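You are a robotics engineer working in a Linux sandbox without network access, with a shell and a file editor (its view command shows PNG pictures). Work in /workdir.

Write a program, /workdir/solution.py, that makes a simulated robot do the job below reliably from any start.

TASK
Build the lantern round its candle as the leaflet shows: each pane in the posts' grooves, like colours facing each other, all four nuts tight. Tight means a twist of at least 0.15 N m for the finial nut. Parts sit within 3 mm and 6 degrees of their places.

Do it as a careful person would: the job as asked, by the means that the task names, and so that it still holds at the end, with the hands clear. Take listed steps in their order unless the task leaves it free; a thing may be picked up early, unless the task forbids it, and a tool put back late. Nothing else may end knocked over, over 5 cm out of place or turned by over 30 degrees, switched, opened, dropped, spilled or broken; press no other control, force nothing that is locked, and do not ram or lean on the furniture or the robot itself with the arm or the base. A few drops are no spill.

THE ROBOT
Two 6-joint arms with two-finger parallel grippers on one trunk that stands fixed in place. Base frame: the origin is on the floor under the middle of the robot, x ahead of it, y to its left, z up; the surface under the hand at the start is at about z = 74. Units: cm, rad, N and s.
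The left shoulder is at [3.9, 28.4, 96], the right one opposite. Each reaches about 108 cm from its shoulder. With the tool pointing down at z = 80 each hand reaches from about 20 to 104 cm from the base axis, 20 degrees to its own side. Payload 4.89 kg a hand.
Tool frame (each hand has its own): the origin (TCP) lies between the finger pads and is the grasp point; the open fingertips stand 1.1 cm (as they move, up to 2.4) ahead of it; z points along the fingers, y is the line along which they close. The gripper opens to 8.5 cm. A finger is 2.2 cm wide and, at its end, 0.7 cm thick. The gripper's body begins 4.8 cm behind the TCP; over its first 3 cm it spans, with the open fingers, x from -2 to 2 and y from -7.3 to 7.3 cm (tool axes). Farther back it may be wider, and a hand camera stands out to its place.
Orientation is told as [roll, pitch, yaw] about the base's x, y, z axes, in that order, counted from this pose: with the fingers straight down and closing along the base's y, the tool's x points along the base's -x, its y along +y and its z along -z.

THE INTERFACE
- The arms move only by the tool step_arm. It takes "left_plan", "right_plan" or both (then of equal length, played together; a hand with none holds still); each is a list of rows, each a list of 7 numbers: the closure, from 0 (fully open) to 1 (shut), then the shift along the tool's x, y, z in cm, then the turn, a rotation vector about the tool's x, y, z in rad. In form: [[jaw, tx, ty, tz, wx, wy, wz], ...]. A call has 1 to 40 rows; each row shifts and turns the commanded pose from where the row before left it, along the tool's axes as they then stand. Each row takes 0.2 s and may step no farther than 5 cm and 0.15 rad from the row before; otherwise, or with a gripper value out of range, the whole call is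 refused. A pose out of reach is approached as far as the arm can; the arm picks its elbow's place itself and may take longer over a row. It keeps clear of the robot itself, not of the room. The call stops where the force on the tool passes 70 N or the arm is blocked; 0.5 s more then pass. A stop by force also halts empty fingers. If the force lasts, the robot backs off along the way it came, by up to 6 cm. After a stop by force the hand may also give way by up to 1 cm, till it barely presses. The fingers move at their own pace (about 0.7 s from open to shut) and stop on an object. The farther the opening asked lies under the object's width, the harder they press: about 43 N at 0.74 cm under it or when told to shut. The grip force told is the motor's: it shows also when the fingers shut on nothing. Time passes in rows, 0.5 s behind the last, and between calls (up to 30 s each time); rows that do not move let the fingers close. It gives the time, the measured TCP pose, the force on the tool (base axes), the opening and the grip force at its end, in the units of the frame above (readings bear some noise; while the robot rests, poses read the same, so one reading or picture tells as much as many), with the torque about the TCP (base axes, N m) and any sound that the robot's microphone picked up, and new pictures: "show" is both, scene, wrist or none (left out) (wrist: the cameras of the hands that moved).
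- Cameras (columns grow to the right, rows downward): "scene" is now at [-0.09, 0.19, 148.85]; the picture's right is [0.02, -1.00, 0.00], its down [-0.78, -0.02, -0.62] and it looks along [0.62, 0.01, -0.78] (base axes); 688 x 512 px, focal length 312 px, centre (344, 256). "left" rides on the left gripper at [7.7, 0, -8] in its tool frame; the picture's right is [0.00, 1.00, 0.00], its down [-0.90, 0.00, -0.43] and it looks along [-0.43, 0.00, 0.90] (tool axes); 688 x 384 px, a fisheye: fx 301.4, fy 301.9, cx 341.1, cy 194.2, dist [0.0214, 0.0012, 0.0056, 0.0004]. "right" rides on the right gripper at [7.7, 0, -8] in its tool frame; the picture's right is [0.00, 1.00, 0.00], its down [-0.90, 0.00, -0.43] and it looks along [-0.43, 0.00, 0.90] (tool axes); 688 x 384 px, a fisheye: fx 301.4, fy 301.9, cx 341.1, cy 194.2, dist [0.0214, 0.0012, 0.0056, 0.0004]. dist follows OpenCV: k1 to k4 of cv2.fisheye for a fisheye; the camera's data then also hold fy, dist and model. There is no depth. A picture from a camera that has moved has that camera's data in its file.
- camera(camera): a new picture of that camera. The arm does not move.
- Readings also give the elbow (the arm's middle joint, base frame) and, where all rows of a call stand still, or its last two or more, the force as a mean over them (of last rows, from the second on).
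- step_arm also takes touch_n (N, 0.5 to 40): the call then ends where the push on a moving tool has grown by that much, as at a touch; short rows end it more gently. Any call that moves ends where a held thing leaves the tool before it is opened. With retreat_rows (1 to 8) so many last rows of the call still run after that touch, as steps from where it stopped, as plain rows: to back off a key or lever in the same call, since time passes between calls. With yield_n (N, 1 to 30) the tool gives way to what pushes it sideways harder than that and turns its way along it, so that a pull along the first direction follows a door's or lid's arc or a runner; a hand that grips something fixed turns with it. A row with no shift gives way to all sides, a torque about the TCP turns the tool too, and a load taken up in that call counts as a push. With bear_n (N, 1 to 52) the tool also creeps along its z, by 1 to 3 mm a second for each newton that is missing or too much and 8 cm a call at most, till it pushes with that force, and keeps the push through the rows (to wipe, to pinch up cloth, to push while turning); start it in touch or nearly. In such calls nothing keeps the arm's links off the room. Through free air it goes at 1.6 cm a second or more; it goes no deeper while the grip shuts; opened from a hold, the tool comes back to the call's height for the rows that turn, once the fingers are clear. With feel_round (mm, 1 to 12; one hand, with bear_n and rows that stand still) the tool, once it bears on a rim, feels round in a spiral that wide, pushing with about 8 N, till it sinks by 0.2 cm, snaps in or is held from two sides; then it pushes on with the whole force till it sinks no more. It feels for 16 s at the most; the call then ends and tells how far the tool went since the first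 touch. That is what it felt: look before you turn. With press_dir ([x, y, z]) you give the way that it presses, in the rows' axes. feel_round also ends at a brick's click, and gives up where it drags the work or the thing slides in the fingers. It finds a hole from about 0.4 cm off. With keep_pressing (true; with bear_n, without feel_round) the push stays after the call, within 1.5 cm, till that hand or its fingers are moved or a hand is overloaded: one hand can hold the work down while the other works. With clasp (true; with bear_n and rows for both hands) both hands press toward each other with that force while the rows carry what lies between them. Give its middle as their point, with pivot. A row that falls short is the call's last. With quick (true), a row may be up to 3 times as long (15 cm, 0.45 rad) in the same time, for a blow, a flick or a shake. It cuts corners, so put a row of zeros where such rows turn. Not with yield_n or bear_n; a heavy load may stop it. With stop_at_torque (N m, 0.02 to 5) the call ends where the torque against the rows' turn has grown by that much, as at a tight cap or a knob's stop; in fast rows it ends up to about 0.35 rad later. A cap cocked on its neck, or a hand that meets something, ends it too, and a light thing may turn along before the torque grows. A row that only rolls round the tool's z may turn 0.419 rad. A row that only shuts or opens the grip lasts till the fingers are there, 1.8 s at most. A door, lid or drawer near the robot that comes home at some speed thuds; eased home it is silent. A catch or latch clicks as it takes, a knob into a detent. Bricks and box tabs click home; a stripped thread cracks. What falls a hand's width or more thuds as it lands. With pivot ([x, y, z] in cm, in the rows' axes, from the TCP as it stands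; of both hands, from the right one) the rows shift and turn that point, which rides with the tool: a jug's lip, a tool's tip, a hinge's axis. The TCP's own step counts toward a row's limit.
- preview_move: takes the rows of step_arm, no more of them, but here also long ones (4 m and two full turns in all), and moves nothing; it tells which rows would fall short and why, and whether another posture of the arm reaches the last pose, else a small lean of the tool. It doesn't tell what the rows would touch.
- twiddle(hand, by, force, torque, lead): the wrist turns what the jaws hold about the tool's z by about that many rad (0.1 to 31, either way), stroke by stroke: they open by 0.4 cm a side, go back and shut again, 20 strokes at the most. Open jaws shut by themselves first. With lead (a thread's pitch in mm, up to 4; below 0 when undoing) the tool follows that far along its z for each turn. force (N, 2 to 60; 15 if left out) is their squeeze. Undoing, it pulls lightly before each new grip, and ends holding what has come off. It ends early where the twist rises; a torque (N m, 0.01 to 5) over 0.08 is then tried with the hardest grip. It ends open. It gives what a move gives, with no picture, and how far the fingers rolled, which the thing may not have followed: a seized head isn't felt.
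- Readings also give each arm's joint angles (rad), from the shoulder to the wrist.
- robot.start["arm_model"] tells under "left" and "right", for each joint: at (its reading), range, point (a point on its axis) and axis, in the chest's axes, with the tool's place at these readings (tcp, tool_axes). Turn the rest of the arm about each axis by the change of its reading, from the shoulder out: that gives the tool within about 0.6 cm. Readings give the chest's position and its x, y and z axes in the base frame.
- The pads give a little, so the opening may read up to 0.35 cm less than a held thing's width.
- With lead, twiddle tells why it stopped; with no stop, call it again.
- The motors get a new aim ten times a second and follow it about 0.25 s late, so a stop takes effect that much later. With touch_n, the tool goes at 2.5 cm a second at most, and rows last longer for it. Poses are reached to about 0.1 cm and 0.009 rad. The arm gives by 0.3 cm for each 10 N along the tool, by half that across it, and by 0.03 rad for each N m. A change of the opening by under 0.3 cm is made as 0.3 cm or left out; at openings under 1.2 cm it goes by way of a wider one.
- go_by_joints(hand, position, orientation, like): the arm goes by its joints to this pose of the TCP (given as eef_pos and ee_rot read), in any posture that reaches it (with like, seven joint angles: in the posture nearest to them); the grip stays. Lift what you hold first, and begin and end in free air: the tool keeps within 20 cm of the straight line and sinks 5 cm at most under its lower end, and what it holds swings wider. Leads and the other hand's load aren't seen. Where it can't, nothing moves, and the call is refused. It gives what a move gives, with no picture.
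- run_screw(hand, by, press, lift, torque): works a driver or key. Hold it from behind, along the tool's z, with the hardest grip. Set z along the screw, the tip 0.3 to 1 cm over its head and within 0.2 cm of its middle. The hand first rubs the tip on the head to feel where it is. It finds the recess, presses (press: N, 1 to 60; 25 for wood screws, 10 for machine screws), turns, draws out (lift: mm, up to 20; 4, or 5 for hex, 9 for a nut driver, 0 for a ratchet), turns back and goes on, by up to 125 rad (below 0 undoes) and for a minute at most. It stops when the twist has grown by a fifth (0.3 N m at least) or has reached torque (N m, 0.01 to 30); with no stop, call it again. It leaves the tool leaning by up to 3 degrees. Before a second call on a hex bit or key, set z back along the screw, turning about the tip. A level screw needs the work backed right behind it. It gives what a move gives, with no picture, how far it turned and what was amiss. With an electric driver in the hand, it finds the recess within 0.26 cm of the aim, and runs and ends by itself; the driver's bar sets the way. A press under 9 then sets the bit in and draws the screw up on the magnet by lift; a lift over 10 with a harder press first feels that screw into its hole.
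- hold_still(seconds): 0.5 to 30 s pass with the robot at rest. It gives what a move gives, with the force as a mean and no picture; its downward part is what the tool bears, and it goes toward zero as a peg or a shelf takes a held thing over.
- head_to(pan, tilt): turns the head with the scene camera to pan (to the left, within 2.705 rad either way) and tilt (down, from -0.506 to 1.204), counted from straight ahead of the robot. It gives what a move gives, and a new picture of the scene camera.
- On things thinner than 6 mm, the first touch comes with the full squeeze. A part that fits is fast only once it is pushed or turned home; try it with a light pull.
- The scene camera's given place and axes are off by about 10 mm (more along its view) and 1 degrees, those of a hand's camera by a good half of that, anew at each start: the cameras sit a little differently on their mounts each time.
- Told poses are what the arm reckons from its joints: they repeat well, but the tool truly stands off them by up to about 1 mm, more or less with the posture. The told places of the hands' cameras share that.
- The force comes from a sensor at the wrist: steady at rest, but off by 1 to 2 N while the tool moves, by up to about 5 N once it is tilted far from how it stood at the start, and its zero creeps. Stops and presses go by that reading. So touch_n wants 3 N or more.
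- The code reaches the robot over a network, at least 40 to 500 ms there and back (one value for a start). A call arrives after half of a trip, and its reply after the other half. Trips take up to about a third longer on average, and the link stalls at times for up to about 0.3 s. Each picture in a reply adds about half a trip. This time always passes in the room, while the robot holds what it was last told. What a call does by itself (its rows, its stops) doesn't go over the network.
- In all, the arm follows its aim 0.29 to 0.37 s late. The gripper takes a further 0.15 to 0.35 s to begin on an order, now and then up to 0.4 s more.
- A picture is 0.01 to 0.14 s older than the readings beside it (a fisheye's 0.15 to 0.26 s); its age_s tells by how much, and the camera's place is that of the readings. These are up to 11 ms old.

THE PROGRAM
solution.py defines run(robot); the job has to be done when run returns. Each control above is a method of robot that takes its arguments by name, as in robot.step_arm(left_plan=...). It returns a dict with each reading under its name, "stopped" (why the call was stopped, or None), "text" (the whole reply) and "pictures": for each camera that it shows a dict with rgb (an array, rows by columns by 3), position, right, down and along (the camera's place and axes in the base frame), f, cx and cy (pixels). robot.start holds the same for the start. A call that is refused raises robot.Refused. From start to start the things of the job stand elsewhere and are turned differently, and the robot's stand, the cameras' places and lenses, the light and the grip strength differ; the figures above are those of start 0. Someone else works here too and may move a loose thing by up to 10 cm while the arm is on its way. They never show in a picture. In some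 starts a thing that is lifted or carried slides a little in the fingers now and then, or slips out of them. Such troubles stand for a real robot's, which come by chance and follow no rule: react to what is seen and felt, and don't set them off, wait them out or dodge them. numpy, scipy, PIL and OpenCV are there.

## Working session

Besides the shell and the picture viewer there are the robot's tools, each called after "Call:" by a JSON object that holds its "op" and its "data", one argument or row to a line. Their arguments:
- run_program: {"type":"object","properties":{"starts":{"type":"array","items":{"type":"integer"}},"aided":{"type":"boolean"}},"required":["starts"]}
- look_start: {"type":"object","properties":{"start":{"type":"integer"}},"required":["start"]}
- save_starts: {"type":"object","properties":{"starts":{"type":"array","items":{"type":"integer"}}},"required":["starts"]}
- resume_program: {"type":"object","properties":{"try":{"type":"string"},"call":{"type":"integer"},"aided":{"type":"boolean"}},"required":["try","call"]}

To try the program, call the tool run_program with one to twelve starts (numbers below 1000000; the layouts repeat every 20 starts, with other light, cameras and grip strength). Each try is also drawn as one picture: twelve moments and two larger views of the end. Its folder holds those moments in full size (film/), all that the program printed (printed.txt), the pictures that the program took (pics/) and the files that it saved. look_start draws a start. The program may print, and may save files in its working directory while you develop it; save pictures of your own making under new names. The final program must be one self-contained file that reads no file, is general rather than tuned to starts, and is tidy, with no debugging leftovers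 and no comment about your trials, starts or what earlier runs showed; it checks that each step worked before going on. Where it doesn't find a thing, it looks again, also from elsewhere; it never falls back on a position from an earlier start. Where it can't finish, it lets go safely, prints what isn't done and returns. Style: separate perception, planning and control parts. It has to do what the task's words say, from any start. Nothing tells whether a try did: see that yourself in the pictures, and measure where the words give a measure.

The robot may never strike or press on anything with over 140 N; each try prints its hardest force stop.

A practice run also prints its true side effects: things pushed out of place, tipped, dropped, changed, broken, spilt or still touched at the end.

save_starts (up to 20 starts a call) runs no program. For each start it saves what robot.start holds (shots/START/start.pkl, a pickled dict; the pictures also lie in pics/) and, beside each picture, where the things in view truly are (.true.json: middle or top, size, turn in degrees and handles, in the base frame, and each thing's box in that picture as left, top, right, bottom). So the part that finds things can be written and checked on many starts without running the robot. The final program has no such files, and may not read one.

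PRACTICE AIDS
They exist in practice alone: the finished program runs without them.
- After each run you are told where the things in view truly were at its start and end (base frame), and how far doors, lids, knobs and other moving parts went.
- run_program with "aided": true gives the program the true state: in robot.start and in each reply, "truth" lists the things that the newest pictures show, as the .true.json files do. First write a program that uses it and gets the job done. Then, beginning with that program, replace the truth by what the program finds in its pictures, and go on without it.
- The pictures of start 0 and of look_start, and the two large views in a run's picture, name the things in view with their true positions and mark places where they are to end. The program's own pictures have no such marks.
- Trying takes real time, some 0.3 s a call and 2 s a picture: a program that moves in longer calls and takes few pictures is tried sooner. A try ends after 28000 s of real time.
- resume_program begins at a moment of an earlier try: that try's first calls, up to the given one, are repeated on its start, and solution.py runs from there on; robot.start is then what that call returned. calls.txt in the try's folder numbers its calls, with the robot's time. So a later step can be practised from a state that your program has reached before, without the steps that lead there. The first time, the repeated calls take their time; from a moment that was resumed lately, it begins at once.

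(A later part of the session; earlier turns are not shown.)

```bash
cd /workdir; cat src/c_find.py src/c_measure.py
```

```text
from b_fit import *
# =============================================================================
# Perception: finding the parts on the table
# =============================================================================

CELL = 0.25
GRID_X, GRID_Y = np.arange(26, 122, CELL), np.arange(-58, 58, CELL)
GRID = np.stack(np.meshgrid(GRID_X, GRID_Y, indexing="ij"), -1)
MATERIALS = ("wood", "timber", "iron", "brass", "amber", "violet", "wax", "paper")


def tints(rgb):
    """Redness, blueness and lightness on a log scale, so that light and colour cast only shift them."""
    red, green, blue = np.moveaxis(np.log(np.maximum(rgb, 0) + 6), -1, 0)
    return np.stack([red - green, blue - green, green], -1)


def wood_tint(views, table):
    """The table's redness and blueness in one camera's views."""
    spots = np.insert(GRID[48:260:6, 70:400:6].reshape(-1, 2), 2, table, axis=1)
    seen = [tints(view.colours(view.project(spots[view.sees(spots)]))) for view in views]
    return np.median(np.concatenate(seen), 0)[:2]


def ramp(values, low, high):
    return np.clip((values - low) / (high - low), 0, 1)


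def materials(view):
    """For each pixel, how much it looks like each material, and whether it shows the table's things at all."""
    red, blue, light = np.moveaxis(tints(cv2.GaussianBlur(view.rgb, (0, 0), 1.0)) - [*view.wood, 0], -1, 0)
    pixels = np.stack(np.meshgrid(np.arange(0, red.shape[1], 2), np.arange(0, red.shape[0], 2)), -1)
    valid = view.sees((view.eye + 30 * view.rays(pixels)).reshape(-1, 3)).reshape(pixels.shape[:2])
    valid = cv2.erode(cv2.resize(valid.astype(np.uint8), red.shape[::-1]), np.ones((7, 7))) > 0
    bare = valid & (np.abs(red) < 0.04) & (np.abs(blue) < 0.06)
    light = light - np.median(light[bare if bare.sum() > 2000 else valid])
    orange = red - 0.1 + 0.17 * blue
    grey = ramp(blue, 0.12, 0.19) * ramp(red, 0.04, -0.04)
    dark = ramp(blue, 0.0, 0.07) * ramp(red, 0.07, 0.02)
    found = {
        "wood": ramp(np.abs(red), 0.09, 0.05) * ramp(np.abs(blue), 0.13, 0.08) * ramp(light, -0.7, -0.5),
        "timber": ramp(red, 0.04, 0.08) * ramp(np.abs(blue + 0.1), 0.28, 0.2) * ramp(light, -0.15, -0.3),
        "iron": np.maximum(grey * ramp(light, -0.2, -0.4), dark * ramp(light, -0.7, -0.9)),
        "brass": ramp(blue, -0.18, -0.32) * ramp(orange, 0.03, -0.02),
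        "amber": ramp(blue, -0.22, -0.38) * ramp(orange, 0.02, 0.08),
        "violet": ramp(blue, 0.2, 0.4) * ramp(red, 0.03, 0.1),
        "wax": ramp(blue - red, 0.11, 0.17) * ramp(blue - red, 0.32, 0.26) * ramp(light, -0.1, 0.1),
        "paper": ramp(blue - red, 0.22, 0.3) * ramp(red, 0.04, -0.04) * ramp(light, -0.3, -0.1),
    }
    return [(layer * valid).astype(np.float32) for layer in (*(found[name] for name in MATERIALS), valid)]


class Evidence:
    """What a set of views tells about each spot above the table."""

    def __init__(self, views, table):
        self.views, self.table = views, table
        self.layers = [materials(view) for view in views]
        self.sums = {}

    def votes(self, height):
        """For each material, the weight of the views that show it at this height; under "all", of all views."""
        if height not in self.sums:
            points = np.insert(GRID, 2, self.table + height, axis=2)
            total = 0
            for view, layers in zip(self.views, self.layers):
                pixels = view.project(points).astype(np.float32)
                way = view.eye - points
                weight = (np.maximum(way[..., 2], 0) / np.linalg.norm(way, axis=-1)) ** 3
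                total = total + weight * np.array([cv2.remap(layer, pixels, None, cv2.INTER_LINEAR) for layer in layers])
            self.sums[height] = dict(zip((*MATERIALS, "all"), total.astype(np.float32)))
        return self.sums[height]

    def share(self, material, height):
        votes = self.votes(height)
        return votes[material] / (votes["all"] + 0.1)

    def outline(self, height, *names, against=("wood", "paper")):
        """Where the materials show and next to no view sees what lies beneath."""
        seen, bare = (sum(self.votes(height)[name] for name in group) for group in (names, against))
        return seen / (seen + 2.5 * bare + 0.1)


def stencil(half, yaw=0.0, radius=0.0, middle=(0, 0)):
    """A rounded rectangle as an averaging kernel for maps of the grid."""
    size = int((np.hypot(*half) + radius + np.hypot(*middle)) / CELL) + 1
    cells = np.stack(np.mgrid[-size:size + 1, -size:size + 1], -1) * CELL
    beyond = np.maximum(np.abs(cells @ rotation([0, 0, yaw])[:2, :2] - middle) - half, 0)
    return ramp(np.linalg.norm(beyond, axis=-1), radius + CELL, radius).astype(np.float32)


def mean_under(layer, kernel):
    return cv2.filter2D(layer, -1, kernel / kernel.sum(), borderType=cv2.BORDER_CONSTANT)


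def standing_out(layer, half, yaw=0.0, radius=0.0, rim=1.5):
    """For each spot, by how much the layer is higher within the outline than in a rim round it."""
    inner, outer = stencil(half, yaw, radius), stencil(half, yaw, radius + rim)
    inside, whole = mean_under(layer, inner), mean_under(layer, outer)
    return (inside - whole) * outer.sum() / (outer.sum() - inner.sum())


def ground_of(frame, half, radius):
    """The cells of the grid that lie under a rounded rectangle."""
    return Solid(frame, half, 1, radius).distance(np.insert(GRID, 2, frame[2, 3] + 0.5, axis=2)) < 0


class Finder:
    """Picks things out of the evidence one by one; what is found hides its ground from later searches."""

    def __init__(self, evidence):
        self.share, self.outline, self.table = evidence.share, evidence.outline, evidence.table
        count, patches, areas, _ = cv2.connectedComponentsWithStats((self.share("wood", 0) > 0.8).astype(np.uint8))
        self.free = np.zeros(GRID.shape[:2], np.uint8)
        if count > 1:
            bare = patches == 1 + areas[1:, cv2.CC_STAT_AREA].argmax()
            cv2.fillConvexPoly(self.free, cv2.convexHull(np.argwhere(bare)[:, ::-1]), 1)
        self.table_area = cv2.erode(self.free, np.ones((9, 9)))
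        self.top = GRID[cv2.erode(self.free, np.ones((65, 65))) > 0]

    def best(self, merit, yaws=(0.0,), foot=0.0):
        """The highest merit among the free spots and the yaws, and the pose that has it."""
        maps = np.array([merit(yaw) * self.free for yaw in yaws])
        turn, row, column = np.unravel_index(maps.argmax(), maps.shape)
        return float(maps[turn, row, column]), upright([*GRID[row, column], self.table + foot], yaws[turn])

    def cover(self, frame, half, radius):
        self.free[ground_of(frame, half, radius)] = 0

    def leaflet(self):
        paper = self.outline(0.3, "paper", against=("wood",))

        def merit(yaw):
            strip, apron = stencil((1, LEAFLET_HALF), yaw, 0, (1, 0)), stencil((1, LEAFLET_HALF), yaw, 0, (-1, 0))
            ends = sum(stencil((1, 2), yaw, 0, (1, side * (LEAFLET_HALF + 2))) for side in (-1, 1))
            return mean_under(paper, strip) - mean_under(paper, apron) - 0.5 * mean_under(paper, ends)

        merit, frame = self.best(merit, np.radians(np.arange(-30, 31, 1.5)))
        if merit < 0.45:
            return []
        behind = ground_of(frame @ pose([30, 0, 0]), (30, LEAFLET_HALF), 0.3)
        self.free[behind] = self.table_area[behind] = 0
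        return [Thing("leaflet", frame)]

    def plates(self, kinds):
        """The wide things. The surest goes first, since they resemble each other."""
        iron, timber = self.outline(1.0, "iron"), self.outline(1.6, "timber")
        filled = self.outline(2.2, "timber", "amber", "violet")
        knob = mean_under(self.share("brass", KNOB_TOP), stencil((0, 0), 0, 1.2))
        signs = {"base": (iron, -knob, QUARTER), "roof": (iron, knob - 1, QUARTER),
                 "board": (timber, 0, QUARTER), "rack": (filled, 0, np.pi)}

        def search(kind):
            layer, bonus, period = signs[kind]
            return self.best(lambda yaw: standing_out(layer, SHAPES[kind][0].half, yaw) + 0.5 * bonus,
                             np.arange(-period / 2, period / 2, np.radians(3)))

        things = []
        for kind in sorted(kinds, key=lambda kind: -search(kind)[0]):
            merit, frame = search(kind)
            print(kind, round(merit, 2)) #DBG
            if merit > 0.3:
                things.append(Thing(kind, frame))
                self.cover(frame, SHAPES[kind][0].half, 0.5)
        return things

    def small_things(self, kind, count, layer, half, radius):
        """Up to so many things of this outline."""
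        yaws = np.arange(6) * QUARTER / 6 if half else (0.0,)
        merits = {yaw: standing_out(layer, (half, half), yaw, radius, 1.0) for yaw in yaws}
        things = []
        for _ in range(count):
            merit, frame = self.best(merits.get, yaws)
            print(kind, round(merit, 2), end="; ") #DBG
            if merit < 0.45:
                break
            things.append(Thing(kind, frame))
            self.cover(frame, (0, 0), 2 * (half + radius))
        return things

    def along(self, layer, points):
        return resample(layer, (points[:, 1::-1] - GRID[0, 0, ::-1]) / CELL).mean()

    def posts(self, board):
        """The posts on the board's pegs."""
        column = mean_under(np.min([self.share("iron", height) for height in (5, 8.5, 12)], 0), stencil((0, 0), 0, 0.5))
        column = cv2.dilate(column, np.ones((5, 5)))
        frames = [raised(board.pose @ pose(peg), BOARD_TOP) for peg in corners(PEG_OFFSET)]
        print("posts", [round(float(self.along(column, frame[None, :3, 3])), 2) for frame in frames]) #DBG
        return [Thing("post", frame) for frame in frames if self.along(column, frame[None, :3, 3]) > 0.45]

    def panes(self, rack):
        """The panes in the rack's slots."""
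        things, line = [], np.outer(np.linspace(-3, 3, 13), [1, 0, 0])

        def merit(colour, offsets):
            return self.along(self.share(colour, PANE_HEIGHT - 0.3), carry_points(rack.pose, offsets))

        for slot in RACK_SLOTS:
            best, colour, y = max((merit(colour, line + [0, y, 0]), colour, y)
                                  for colour in ("amber", "violet") for y in slot + np.arange(-0.8, 0.81, 0.1))
            print("pane", colour, round(float(best), 2), round(y - slot, 1), end="; ") #DBG
            if best > 0.7:
                ends = np.outer(np.linspace(-0.8, 0, 5), [1, 0, 0]) + [PANE_HALF, 0, 0]
                x = max(np.arange(-2, 2.01, 0.1), key=lambda x: sum(
                    merit(colour, side * ends + [x, y, 0]) - merit(colour, side * (ends + [1, 0, 0]) + [x, y, 0])
                    for side in (-1, 1)))
                print(round(x, 1), end="; ") #DBG
                things.append(Thing("pane", rack.pose @ pose([x, y, RACK_FLOOR]), colour))
        return things

    def toppled(self, kind, material, slopes, lookalikes):
        """Roughly where a post or candle lies or leans, or None. Over the lookalikes it can't be told."""
        shape, heights = SHAPES[kind][0], np.arange(1, 11, 1.3)
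        radius = shape.half[0] + shape.radius
        volume = np.array([self.outline(height, material, against=("wood", "paper", "timber")) for height in heights])
        for thing in lookalikes:
            volume[:, ground_of(thing.pose, SHAPES[thing.kind][0].half, 0.7)] = 0.4
        volume = np.pad(volume * self.table_area, ((0, 0), (60, 60), (60, 60)))
        feet = 2 * np.argwhere(cv2.dilate(volume[0], np.ones((5, 5)))[::2, ::2] > 0.39)
        axis = np.outer(np.linspace(0.5, shape.height - 0.5, 8), UP)
        probes = np.concatenate([axis, axis + [0, radius + 0.8, 0], axis - [0, radius + 0.8, 0],
                                 np.outer([-0.8, shape.height + 0.8], UP)])
        weights = np.repeat([1 / 8, -1 / 24, -1 / 6], [8, 16, 2])
        best, found = 0.4, None
        for yaw, slope, lift in product(np.radians(np.arange(0, 360, 6)), slopes, (0, BOARD_TOP)) if len(feet) else ():
            points = carry_points(lying((radius + lift) * UP, yaw, slope), probes)
            rows, columns = (feet[:, None] + np.round(points[:, :2] / CELL).astype(int)).transpose(2, 0, 1)
            merits = volume[np.abs(points[:, 2:] - heights).argmin(1), rows, columns] @ weights - 0.1 * slope - 0.02 * lift
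            if merits.max() > best:
                foot = GRID[0, 0] + (feet[merits.argmax()] - 60) * CELL
                best, found = merits.max(), Thing(kind, lying([*foot, self.table + radius + lift], yaw, slope))
        print("toppled", kind, len(feet), round(best, 2), found and found.pose[:3, 2:].T, end="; ") #DBG
        return found

    def base(self, roofed=False):
        """Roughly where the lantern stands, or None."""
        self.leaflet()
        if roofed:
            height = BASE_FLOOR + POST_HEIGHT + ROOF_PLATE
            layer = self.outline(height, "iron", "brass")
            merit, frame = self.best(lambda yaw: standing_out(layer, SHAPES["roof"][0].half, yaw),
                                     np.arange(-QUARTER / 2, QUARTER / 2, np.radians(3)))
            return frame if merit > 0.3 else None
        return next((thing.pose for thing in self.plates(["base", "roof"]) if thing.kind == "base"), None)

    def all_round(self, base, wanted):
        """Everything that stands beside the lantern; wanted tells how many of each kind there should be."""
        self.cover(base, SHAPES["base"][0].half, 0.5)
        things = self.leaflet() + self.plates(["board", "rack"] + ["roof"] * wanted["roof"])
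        posts = [post for board in things if board.kind == "board" for post in self.posts(board)]
        column = np.min([self.outline(height, "iron", "timber") for height in (2, 5, 8, 10.5)], 0)
        things += posts + self.small_things("post", wanted["post"] - len(posts), column, POST_HALF - 0.1, 0)
        things += [pane for rack in things if rack.kind == "rack" for pane in self.panes(rack)]
        things += self.small_things("candle", wanted["candle"], self.share("wax", CANDLE_HEIGHT), 0, CANDLE_RADIUS - 0.1)
        return things + self.small_things("nut", wanted["nut"], self.outline(NUT_COLLAR, "brass"), 0, NUT_RADIUS - 0.1)
from c_find import *
# =============================================================================
# Perception: measuring things from close by
# =============================================================================

EDGES = {"base": base_edges, "candle": candle_edges, "post": post_edges, "roof": roof_edges, "nut": nut_edges,
         "amber pane": lambda eye: pane_edges(eye, AMBER), "violet pane": lambda eye: pane_edges(eye, VIOLET)}
ROUND = ("candle", "nut")
SOUND = 0.7


def hidden_by(things, eye, points):
    hidden = np.zeros(len(points), bool)
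    for thing in things:
        for solid in thing.solids:
            hidden |= solid.hides(eye, points)
    return hidden


def group_edges(members, screens=()):
    """One edge model for things whose poses are given in a common frame; the screens only hide edges."""
    def model(eye):
        edges = Edges()
        for member in members:
            own = EDGES[member.name](carry_points(inverse(member.pose), eye))
            own.rows[:, :3] = own.rows[:, :3] @ member.pose[:3, :3].T
            own.rows[:, 0] += member.pose[:3, 3]
            others = [other for other in (*members, *screens) if other is not member]
            keep = ~hidden_by(others, eye, own.rows[:, 0] + 0.02 * UP)
            edges.rows = np.concatenate([edges.rows, own.rows[keep]])
            edges.names = np.concatenate([edges.names, own.names[keep]])
        return edges
    return model


def soundness(fit):
    """The share of the edges that were met. Of a pane, which is seen edge on, the top's sides and ends tell most."""
    return (fit.share() + fit.share("side") + fit.share("end")) / 3 if "end" in fit.names else fit.share()


def best_fit(views, model, start, spread, trials, others=()):
    """Fits from the start pose and, unless that is convincing, also from the start nudged by each trial."""
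    def fit(trial):
        return fit_edges(views, model, nudged(start, np.array(trial, float)), spread, (10, 6, 3, 1.5, 1.5),
                         hidden=lambda view, points: hidden_by(others, view.eye, points))

    best = fit([0] * 6)
    return best if soundness(best) > 0.92 else max([best, *map(fit, trials)], key=soundness)


def measure_standing(view, thing, others, leeway=0.5):
    """Where a thing stands that is within about the leeway of its supposed place, or None."""
    spread = (leeway, leeway, 0, 0, 0, 0 if thing.kind in ROUND else 0.16 * leeway)
    trials = [(*at, 0, 0, 0) for at in corners(0.7 * leeway)]
    if thing.kind == "post":
        trials += [(0, 0, 0, 0, 0, turn * leeway) for turn in (-1.2, -0.6, 0.6, 1.2)]
    fit = best_fit([view], EDGES[thing.name], thing.pose, spread, trials, others)
    print(f"      standing {thing.name}: {soundness(fit):.2f}", P(inverse(thing.pose) @ fit.pose)[[0, 1, 5]]) #DBG
    return fit.pose if soundness(fit) > SOUND else None


def measure_turn(views, post, things):
    """By how much a post that stands among the things is turned from this pose."""
    others = [thing for thing in things if thing.kind != "post" or gap(thing.pose, post) > 1]
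    fit = fit_edges(views, post_edges, post, (0.06, 0.06, 0, 0, 0, 0.15),
                    hidden=lambda view, points: hidden_by(others, view.eye, points))
    return yaw_of(inverse(post) @ fit.pose)


def grooves_ahead(views, frame):
    """The post's frame, turned so that the grooves face its x and y, and how clear that is."""
    notch = np.array([[0.66, 0, POST_HEIGHT], [0.76, 0, POST_HEIGHT], [0.86, 0, POST_HEIGHT]])
    depth = np.zeros(4)
    for quarter in range(4):
        side = frame @ upright([0, 0, 0], quarter * QUARTER)
        for view in views:
            middle, left, right = (tints(view.colours(view.project(carry_points(side, notch + [0, y, 0]))))
                                   for y in (0, 0.55, -0.55))
            depth[quarter] += min(np.linalg.norm(middle - flank, axis=1).mean() for flank in (left, right)) / len(views)
    first = int(np.argmax(depth + np.roll(depth, -1)))
    grooved, plain = np.roll(depth, -first).reshape(2, 2)
    return frame @ upright([0, 0, 0], first * QUARTER), float(grooved.min() - plain.max())


def between_pads(change, spins):
    """The part of a change, in the tool's axes, that a thing clamped between two flat pads can make."""
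    return pose(change[:3, 3] * [1, 0, 1], rotation(rotation_vector(change) * [0, 1, spins]))


def sits_steady(view, held):
    """Whether a thing, given in the tool's frame, still sits so in the fingers."""
    model = group_edges([held])
    if held.kind in ROUND:                          # their outlines tell a shift across the view, and little else
        fit = fit_edges([view], model, view.tool, (0.3, 0.05, 0, 0, 0, 0), (8, 4, 2, 1.5))
        print(f"      held {held.name}: {soundness(fit):.2f}", P(inverse(view.tool) @ fit.pose)[:2]) #DBG
        return abs(carry_points(inverse(view.tool), fit.pose[:3, 3])[0]) < 0.17
    fit = fit_edges([view], model, view.tool, (0.03, 0.05, 0.03, 0.005, 0.003, 0.005), (3, 2, 1.5))
    print(f"      held {held.name}: {soundness(fit):.2f}", P(inverse(view.tool) @ fit.pose)) #DBG
    return soundness(fit) > 0.8


def measure_slide(view, held):
    """How a thing, given in the tool's frame, has slid in the fingers, or None if that can't be seen."""
    if held.kind in ROUND:
        return None
    spins = held.kind == "roof"
    pitch, spin = (0.03, 0.15) if spins else (0.1, 0.005)
    trials = [(x, 0, 0, 0, 1.2 * turn * pitch, 1.2 * turn * spin) for x in (-0.3, 0, 0.3) for turn in (-1, 0, 1) if x or turn]
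    fit = best_fit([view], group_edges([held]), view.tool, (0.3, 0.05, 0.2, 0.005, pitch, spin), trials)
    print(f"      SLID {held.name}: {soundness(fit):.2f}", P(inverse(view.tool) @ fit.pose)) #DBG
    return between_pads(inverse(view.tool) @ fit.pose, spins) if soundness(fit) > SOUND else None


def fit_lantern(views, base, parts, others, leeway):
    """Fits the base, with the posts and roof that are on it so far. The parts' poses count from the base."""
    rigid = [Thing("base", pose())] + [part for part in parts if part.kind in ("post", "roof")]
    model = group_edges(rigid, [part for part in parts if part not in rigid])
    return fit_edges(views, model, base, (leeway, leeway, 0, 0, 0, 0.1 * leeway), (4 + 8 * leeway, 5, 2.5, 1.5, 1.5),
                     hidden=lambda view, points: hidden_by(others, view.eye, points))


def P(T): return np.r_[T[:3,3],rotation_vector(T)] #DBG
```

```bash
cd /workdir; cat src/d_reach.py src/d_plan.py src/e_control.py src/f_screw.py
```

```text
from c_measure import *
# =============================================================================
# Planning: what an arm can reach
# =============================================================================


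class Reach:
    """The geometry of one arm, elbow up, taken from the robot's own model of it."""

    WRIST_STOP = 2.95

    def __init__(self, start, side):
        model = start["arm_model"][side]
        points, across = np.array(model["point"]), np.array(model["axis"][1])
        spans = np.diff(points, axis=0)
        lengths = np.linalg.norm(spans - np.outer(spans @ across, across), axis=1)
        self.shoulder = points[0] + start["chest position"]
        self.offset = (points[5] - points[0]) @ across
        self.span = lengths[2] + lengths[3]
        self.drop = (model["tcp"] - points[5]) @ np.array(model["tool_axes"][2])
        wrist = model["tcp"] - self.drop * np.array(model["tool_axes"][2])
        self.knuckle = np.linalg.norm(wrist - points[5])

    def posture(self, tool):
        """The arm's heading, its wrist's two joints (base frame) and the last joint's angle."""
        wrist = tool[:3, 3] - self.drop * tool[:3, 2]
        x, y, _ = wrist - self.shoulder
        heading = np.arctan2(y, x) - np.arcsin(self.offset / max(np.hypot(x, y), 20))
        out = np.cross(tool[:3, 2], [-np.sin(heading), np.cos(heading), 0])
        out /= np.linalg.norm(out)
        return heading, wrist, wrist - self.knuckle * out, np.arctan2(-out @ tool[:3, 1], -out @ tool[:3, 0])

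    def slack(self, tool):
        """How many cm farther the arm could stretch; below zero where the pose is too far away."""
        inner = self.posture(tool)[2]
        return self.span - np.sqrt(max(((inner - self.shoulder) ** 2).sum() - self.offset ** 2, 0))

    def can_turn(self, tool):
        return abs(self.posture(tool)[3]) < self.WRIST_STOP

    def unwound_yaw(self, tool):
        """The tool's yaw, counted so that the last joint needn't pass its stop."""
        heading, _, _, roll = self.posture(tool)
        return heading + roll + wrapped(yaw_of(tool) - heading - roll)

    def upright_tool(self, position, roll):
        """The tool pointing down at this position, with the last joint at this angle."""
        return tool_pose(position, self.posture(tool_pose(position))[0] + roll)

    def within(self, tool, spare=1.5):
        """The pose, drawn toward the shoulder as far as need be."""
        for _ in range(4):
            lack = spare - self.slack(tool)
            if lack <= 0:
                break
            heading = self.posture(tool)[0]
            tool = shifted(tool, -1.05 * lack * np.array([np.cos(heading), np.sin(heading), 0]))
        return tool

    def path(self, start, end, stride):
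        """Poses from start to end that ease in and out and stay within reach."""
        yaws = [self.unwound_yaw(frame) for frame in (start, end)]
        first, last = (rotation([0, 0, -yaw]) @ frame[:3, :3] for yaw, frame in zip(yaws, (start, end)))
        swing, way = rotation_vector(first.T @ last), end[:3, 3] - start[:3, 3]
        spare = min(1.0, self.slack(start), self.slack(end)) - 0.3
        size = max(np.linalg.norm(way) / stride, (abs(yaws[1] - yaws[0]) + np.linalg.norm(swing)) / 0.14)
        for count in range(int(np.ceil(size + 1e-6)), 400):
            steps = np.array([0.35, 0.7, *np.ones(count - 2), 0.7, 0.35] if count > 2 and stride > 1 else np.ones(count))
            frames = [self.within(pose(start[:3, 3] + part * way,
                                       rotation([0, 0, yaws[0] + part * (yaws[1] - yaws[0])])
                                       @ first @ rotation(part * swing)), spare)
                      for part in np.cumsum(steps) / steps.sum()]
            if np.linalg.norm(np.diff([frame[:3, 3] for frame in [start, *frames]], axis=0), axis=1).max() < 4.9:
                break
        return frames
from d_reach import *
# =============================================================================
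# Planning: the order of work, grips and free ways
# =============================================================================

# The leaflet's steps after the base. Poses count from the base; a post's grooves face its x and y.
SEATS = [
    Thing("candle", pose(BASE_FLOOR * UP)),
    *(Thing("post", upright(at + BASE_FLOOR * UP, (2 + n) * QUARTER)) for n, at in enumerate(corners(ROD_OFFSET))),
    *(Thing("pane", upright(BASE_FLOOR * UP, n * QUARTER) @ pose([0, ROD_OFFSET, 0]), ("violet", "amber")[n % 2])
      for n in (3, 1, 0, 2)),
    Thing("roof", pose((BASE_FLOOR + POST_HEIGHT) * UP)),
    *(Thing("nut", pose(corners(ROD_OFFSET)[n] + (BASE_FLOOR + POST_HEIGHT + ROOF_PLATE) * UP)) for n in (0, 2, 1, 3)),
]


@dataclass(frozen=True)
class Handling:
    contact: float      # height over the foot at which the pads bear
    ahead: float        # how far that is ahead of the TCP
    opening: float      # the opening for closing in
    width: tuple        # the openings that mean a good hold
    grips: int          # in how many turns the part can be gripped
    turns: int          # in how many turns it fits its seat
    entry: float        # height over the table at which its foot meets the lantern


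HANDLING = {
    "candle": Handling(4.1, 0.8, 6.5, (3.9, 4.6), 24, 24, RING_TOP),
    "post": Handling(9.4, 0.6, 3.6, (1.8, 2.2), 4, 1, ROD_TOP),
    "pane": Handling(9.3, 0.9, 2.6, (0.15, 0.45), 2, 2, BASE_FLOOR + POST_HEIGHT),
    "roof": Handling(3.1, 1.3, 5.5, (3.3, 3.8), 8, 4, ROD_TOP),
    "nut": Handling(0.8, 1.85, 4.2, (2.2, 2.75), 24, 24, ROD_TOP),
}
STANDS_ALONE = ("candle", "post", "nut")
TILTS = (0.0, 0.2, -0.2, 0.35, -0.35, 0.5, -0.5)
SPARE_REACH, WRIST_RADIUS = 0.6, 6.0


def grip_on(kind, yaw, tilt):
    """The tool's pose in the part's frame. A leaning tool keeps its fingertips as high as an upright one."""
    handling = HANDLING[kind]
    return tool_pose((handling.contact + 0.9 * abs(tilt)) * UP, yaw, tilt) @ pose(-handling.ahead * UP)


@cache
def hand_skin(opening):
    """Points on the gripper and its camera, in the tool frame."""
    tip, half = fingertip(opening), opening / 2
    solids = [block(2.0, 7.3, 4.5, (0, 0, -9.2)), cylinder(3.9, 8, (0, 0, -17.2)),
              block(1.3, 2.2, 4.6, (-4.3, 0, -12.3)), block(1.75, 2.0, 3.8, (8.05, 0, -11.6))]
    for side in (-1, 1):
        solids += [block(1.1, 0.68, 3.8, (0, side * (half + 0.68), tip - 3.8)),
                   block(1.75, 1.6, tip + 0.9, (0, side * (half + 1.6), -4.7)),
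                   block(1.75, 0.7, 1.5, (0, side * (half + 3.9), -4.7))]
    return np.concatenate([solid.skin(0.9) for solid in solids])


def load_skin(held):
    return np.concatenate([solid.skin(0.9) for solid in held.solids])


def safe_height(things, tool, held=None):
    """The TCP's height at which hand and load pass over everything but the leaflet."""
    tops = [thing.top for thing in things if thing.kind != "leaflet"]
    points = hand_skin(2.0) if held is None else np.concatenate([hand_skin(2.0), load_skin(held)])
    return max(tops) + 1.5 - (points @ tool[2, :3]).min()


def clearance(reach, tool, held, things):
    """The least room that the hand has on its way between this pose and the safe height."""
    if reach.slack(tool) < SPARE_REACH or not reach.can_turn(tool):
        return -np.inf
    solids = [solid for thing in things if thing.kind == "leaflet" or gap(thing.pose, tool) < 26 for solid in thing.solids]
    least, top = 3.0, safe_height(things, tool, held)
    for z in np.linspace(tool[2, 3], top, 2 + int((top - tool[2, 3]) / 2.5)):
        frame = reach.within(at_height(tool, z), SPARE_REACH)
        points = hand_skin(HANDLING[held.kind].opening)
        if gap(frame, tool) > 0.01:
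            if held.kind not in ROUND:
                return -np.inf
            points = np.concatenate([points, load_skin(held)])
        points, wrist = carry_points(frame, points), np.array(reach.posture(frame)[1:3])
        for solid in solids:
            least = min(least, solid.distance(points).min(), solid.distance(wrist).min() - WRIST_RADIUS)
    return least


@dataclass
class Transfer:
    """Which hand takes which thing by which grip to which seat; place is the seat's pose in the turn chosen."""
    side: str
    thing: Thing
    grip: np.ndarray
    seat: Thing
    place: np.ndarray


def ways_to_pick(hands, thing, tilt, others):
    """For each grip that one of the hands, {side: (reach, tool pose)}, can take on the thing: side, grip and cost."""
    handling = HANDLING[thing.kind]
    for side, (reach, now) in hands.items():
        for grip in (grip_on(thing.kind, 2 * np.pi * n / handling.grips, tilt) for n in range(handling.grips)):
            pick = thing.pose @ grip
            room = clearance(reach, pick, Thing(thing.kind, inverse(grip)), others)
            if room >= 0.4:
                yield side, grip, (0.04 * abs(pick[1, 3] - reach.shoulder[1]) - min(room, 2.5) - 0.3 * min(reach.slack(pick), 3)
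                                   + 0.15 * abs(reach.unwound_yaw(pick) - reach.unwound_yaw(now)))


def plan_transfer(hands, thing, seats, base, things, tilts=TILTS):
    """The best way to bring the thing to one of the seats, with the least tilt and then in their order, or None."""
    turns, others = HANDLING[thing.kind].turns, [other for other in things if other is not thing]
    for tilt in tilts:
        picks = list(ways_to_pick(hands, thing, tilt, others))
        for seat in seats:
            options, rooms = [], {}
            for (side, grip, cost), turn in product(picks, range(turns)):
                place = seat.pose @ upright([0, 0, 0], 2 * np.pi * turn / turns)
                reach, tool = hands[side][0], base @ place @ grip
                key = side, round(yaw_of(tool) / 0.1)
                if key not in rooms:
                    rooms[key] = clearance(reach, tool, Thing(thing.kind, inverse(grip)), others)
                if rooms[key] > 0.1:
                    effort = (0.1 * abs(reach.unwound_yaw(tool) - reach.unwound_yaw(thing.pose @ grip))
                              + 0.05 * gap(tool @ NOMINAL_MOUNT, base) - min(rooms[key], 1.5))
                    options.append((cost + effort, Transfer(side, thing, grip, seat, place)))
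            if options:
                return min(options, key=lambda option: option[0])[1]
    return None


def plan_assembly(hands, thing, seats, base, things):
    """A nut can only be screwed on with the tool upright."""
    return plan_transfer(hands, thing, seats, base, things, TILTS[:1] if thing.kind == "nut" else TILTS)


def open_spots(hands, thing, base, things, table_top):
    """Seats for the thing on the table, counted from the base: in the open, and where both hands can reach."""
    spots = np.insert(table_top[::37], 2, base[2, 3] + 0.1, axis=1)
    room = np.min([solid.distance(spots) for other in things if other is not thing for solid in other.solids], 0)
    room = np.minimum(room, np.linalg.norm(spots - base[:3, 3], axis=1) - 14)
    merit = np.minimum(room, 9) - 0.1 * np.linalg.norm(spots - thing.pose[:3, 3], axis=1)
    handy = [n for n in np.argsort(-merit) if room[n] > 4 and spots[n, 0] < base[0, 3]
             and all(reach.slack(tool_pose(spots[n] + 25 * UP)) > 3 for reach, _ in hands.values())]
    return [Thing(thing.kind, inverse(base) @ upright(spots[n] - 0.1 * UP, turn * QUARTER))
            for n in handy[:60:20] for turn in range(1 if thing.kind in ROUND else 4)]
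from d_plan import *
# =============================================================================
# Control: one arm
# =============================================================================


class Setback(Exception):
    """A step didn't work out, and is to be tried anew after a fresh look."""


class Arm:
    """Moves one hand through poses, grips, and takes the hand's pictures."""

    STILL = [0.0] * 6

    def __init__(self, robot, side):
        self.robot, self.side = robot, side
        self.reach = Reach(robot.start, side)
        self.mount, self.wood = NOMINAL_MOUNT, None
        self.reading = robot.start
        self.aim = self.pose
        self.jaw = 0.0
        self.held = None            # the thing in the fingers, posed in the tool's frame

    @property
    def pose(self):
        axes = Rotation.from_euler("xyz", self.reading[self.side + "_ee_rot"]).as_matrix()
        return pose(self.reading[self.side + "_eef_pos"], axes @ FINGERS_DOWN)

    @property
    def opening(self):
        return self.reading[self.side + "_width"]

    @property
    def force(self):
        return np.array(self.reading.get(self.side + "_mean force", self.reading[self.side + "_ft_force"]))

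    @property
    def twist(self):
        return self.reading[self.side + "_moment"][2]

    @property
    def wrist_angle(self):
        return self.reading[self.side + "_joint angles"][-1]

    @property
    def load_pose(self):
        return self.pose @ self.held.pose

    def height_over(self, goal):
        """How far the load's foot is above the goal."""
        return self.load_pose[2, 3] - goal[2, 3]

    def send(self, rows, **options):
        """Plays rows. Returns why the call was stopped, or None."""
        plan = [[float(value) for value in (self.jaw, *row)] for row in rows]
        self.reading = self.robot.step_arm(**{self.side + "_plan": plan}, **options)
        self.aim = self.pose
        self.check_hold()
        return self.reading["stopped"]

    def check_hold(self):
        if self.held and self.opening < HANDLING[self.held.kind].width[0] - 0.03:
            name, self.held = self.held.name, None
            raise Setback(f"the {name} left the {self.side} hand")

    def follow(self, *targets, stride=4.0, **options):
        """Goes through the targets. Returns why it stopped early, or None."""
        frames = [self.aim]
        for target in targets:
            frames += self.reach.path(frames[-1], target, stride)
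        steps = [inverse(before) @ after for before, after in zip(frames, frames[1:])]
        rows = [[*step[:3, 3], *rotation_vector(step)] for step in steps] + [self.STILL] * 2
        for first in range(0, len(rows), 40):
            stopped = self.send(rows[first:first + 40], **options)
            if stopped:
                return stopped
        self.aim = frames[-1]
        return None

    def move(self, *targets, stride=4.0):
        """Goes through free air."""
        for _ in range(3):
            stopped = self.follow(*targets, stride=stride)
            if stopped:
                raise Setback(f"the {self.side} hand was stopped: {stopped}")
            miss = inverse(self.aim) @ self.pose
            if np.linalg.norm(miss[:3, 3]) < 0.12 and np.linalg.norm(rotation_vector(miss)) < 0.012:
                return
            self.aim, targets = self.pose, targets[-1:]
        if np.linalg.norm(miss[:3, 3]) > 0.5:
            raise Setback(f"the {self.side} hand fell short of its aim")

    def travel(self, target, height):
        """Goes up to the height, across, and down to the target."""
        ends = [self.reach.within(at_height(frame, max(height, frame[2, 3])), SPARE_REACH) for frame in (self.aim, target)]
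        self.move(*[frame for frame, end in zip(ends, (self.aim, target)) if frame[2, 3] > end[2, 3] + 0.05], target)

    def feel(self, target, force=5.0, stride=0.45):
        """Goes slowly to the target. True if it touched something on the way."""
        return self.follow(target, stride=stride, touch_n=force) is not None

    def centre_load(self, goal):
        """Takes out what the arm missed in landing, so that the load's foot is right over the goal."""
        for _ in range(3):
            miss = (goal[:3, 3] - self.load_pose[:3, 3]) * [1, 1, 0]
            if np.abs(miss).max() < 0.035:
                return
            self.follow(shifted(self.aim, miss))

    def grip(self, opening):
        aim, self.jaw = self.aim, float(np.clip(1 - opening / FULL_OPENING, 0, 1))
        if not self.send([self.STILL]):
            self.aim = aim

    def release(self, opening):
        self.held = None
        self.grip(opening)

    def look(self):
        picture = self.robot.camera(camera=self.side)["pictures"][self.side]
        view = View(picture, self.pose[:3, 3], self.mount, self.opening)
        view.wood = self.wood
        return view

    def loaded(self, view):
        """The view, with what the hand's load hides left out."""
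        view.load = [solid.moved(view.tool) for solid in self.held.solids] if self.held else []
        return view
from e_control import *
# =============================================================================
# Control: screwing a nut on
# =============================================================================


class Screwing:
    """Screws one nut down its rod, stroke by stroke, and counts how far it has turned."""

    WOUND_UP, ROLL_STEP, STROKE_STEPS = 2.5, 0.4, 13
    PITCH, LEAST_TURN = 0.1, 30.0
    SNUG, TIGHT, TIGHT_ENOUGH = 0.12, 0.3, 0.22
    CLEAR = 3.4

    def __init__(self, arm):
        self.arm, self.turned = arm, 0.0

    def wound_up(self, position):
        """The upright tool at this position, with the wrist turned back for a stroke."""
        return self.arm.reach.upright_tool(position, self.WOUND_UP)

    def stroke(self, lead=0.0, **options):
        """Turns clockwise as far as the wrist goes. True if the twist stopped it."""
        arm, before = self.arm, self.arm.wrist_angle
        row = [0, 0, lead * self.ROLL_STEP / (2 * np.pi), 0, 0, self.ROLL_STEP]
        stopped = arm.send([row] * self.STROKE_STEPS + [arm.STILL], stop_at_torque=self.SNUG, **options)
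        print("      stroke", round(arm.wrist_angle - before, 2), arm.pose[:3, 3], arm.force, arm.twist, arm.opening, stopped) #DBG
        self.turned += abs(arm.wrist_angle - before)
        return stopped is not None

    def start(self):
        """Lowers the nut from just over the rod's tip, gives it a first turn, and tries it with a light pull."""
        arm, self.turned = self.arm, 0.0
        if not arm.feel(raised(arm.aim, -1.0), 3, 0.1):
            raise Setback("the nut didn't meet its rod")
        print("      nut touch", arm.load_pose[:3, 3]) #DBG
        self.stroke(bear_n=3)
        arm.move(raised(arm.aim, 0.1))
        caught = arm.feel(raised(arm.aim, 0.4), 3, 0.05)
        print("      pull", caught, arm.pose[:3, 3], arm.force) #DBG
        if not caught:
            raise Setback("the nut hasn't caught its thread")

    def grip_anew(self, tool):
        """Lets go of the nut, turns to the tool pose and grips again. Returns the twist read with open fingers."""
        arm = self.arm
        arm.release(self.CLEAR)
        back = arm.reach.unwound_yaw(tool) - arm.reach.unwound_yaw(arm.pose)
        count = int(abs(back) / self.ROLL_STEP) + 1
        arm.send([[0, 0, 0, 0, 0, -back / count]] * count + [arm.STILL])
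        arm.move(tool)
        idle = arm.twist
        arm.grip(0)
        if arm.opening < HANDLING["nut"].width[0]:
            raise Setback("the nut isn't on its rod")
        return idle

    def tighten(self, position):
        """Turns on in small steps. True once the nut holds against the twist; pads that slip round it give less."""
        arm = self.arm
        idle = self.grip_anew(arm.reach.upright_tool(position, 1.5))
        for step in range(30):
            arm.send([[0, 0, 0, 0, 0, 0.03]] * 2 + [arm.STILL] * 2)
            print("      tighten", round(arm.twist - idle, 2), end="") #DBG
            if abs(arm.twist - idle) >= (self.TIGHT if step < 14 else self.TIGHT_ENOUGH):
                return True
        return False

    def finish(self, position):
        """Runs the nut down, with the TCP at the position, tightens it and lets go."""
        for _ in range(14):
            self.grip_anew(self.wound_up(position))
            if self.stroke(self.PITCH) and self.turned > self.LEAST_TURN and self.tighten(position):
                print("\n      turned", self.turned) #DBG
                self.arm.release(self.CLEAR)
                return
        raise Setback("the nut doesn't come tight")
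```

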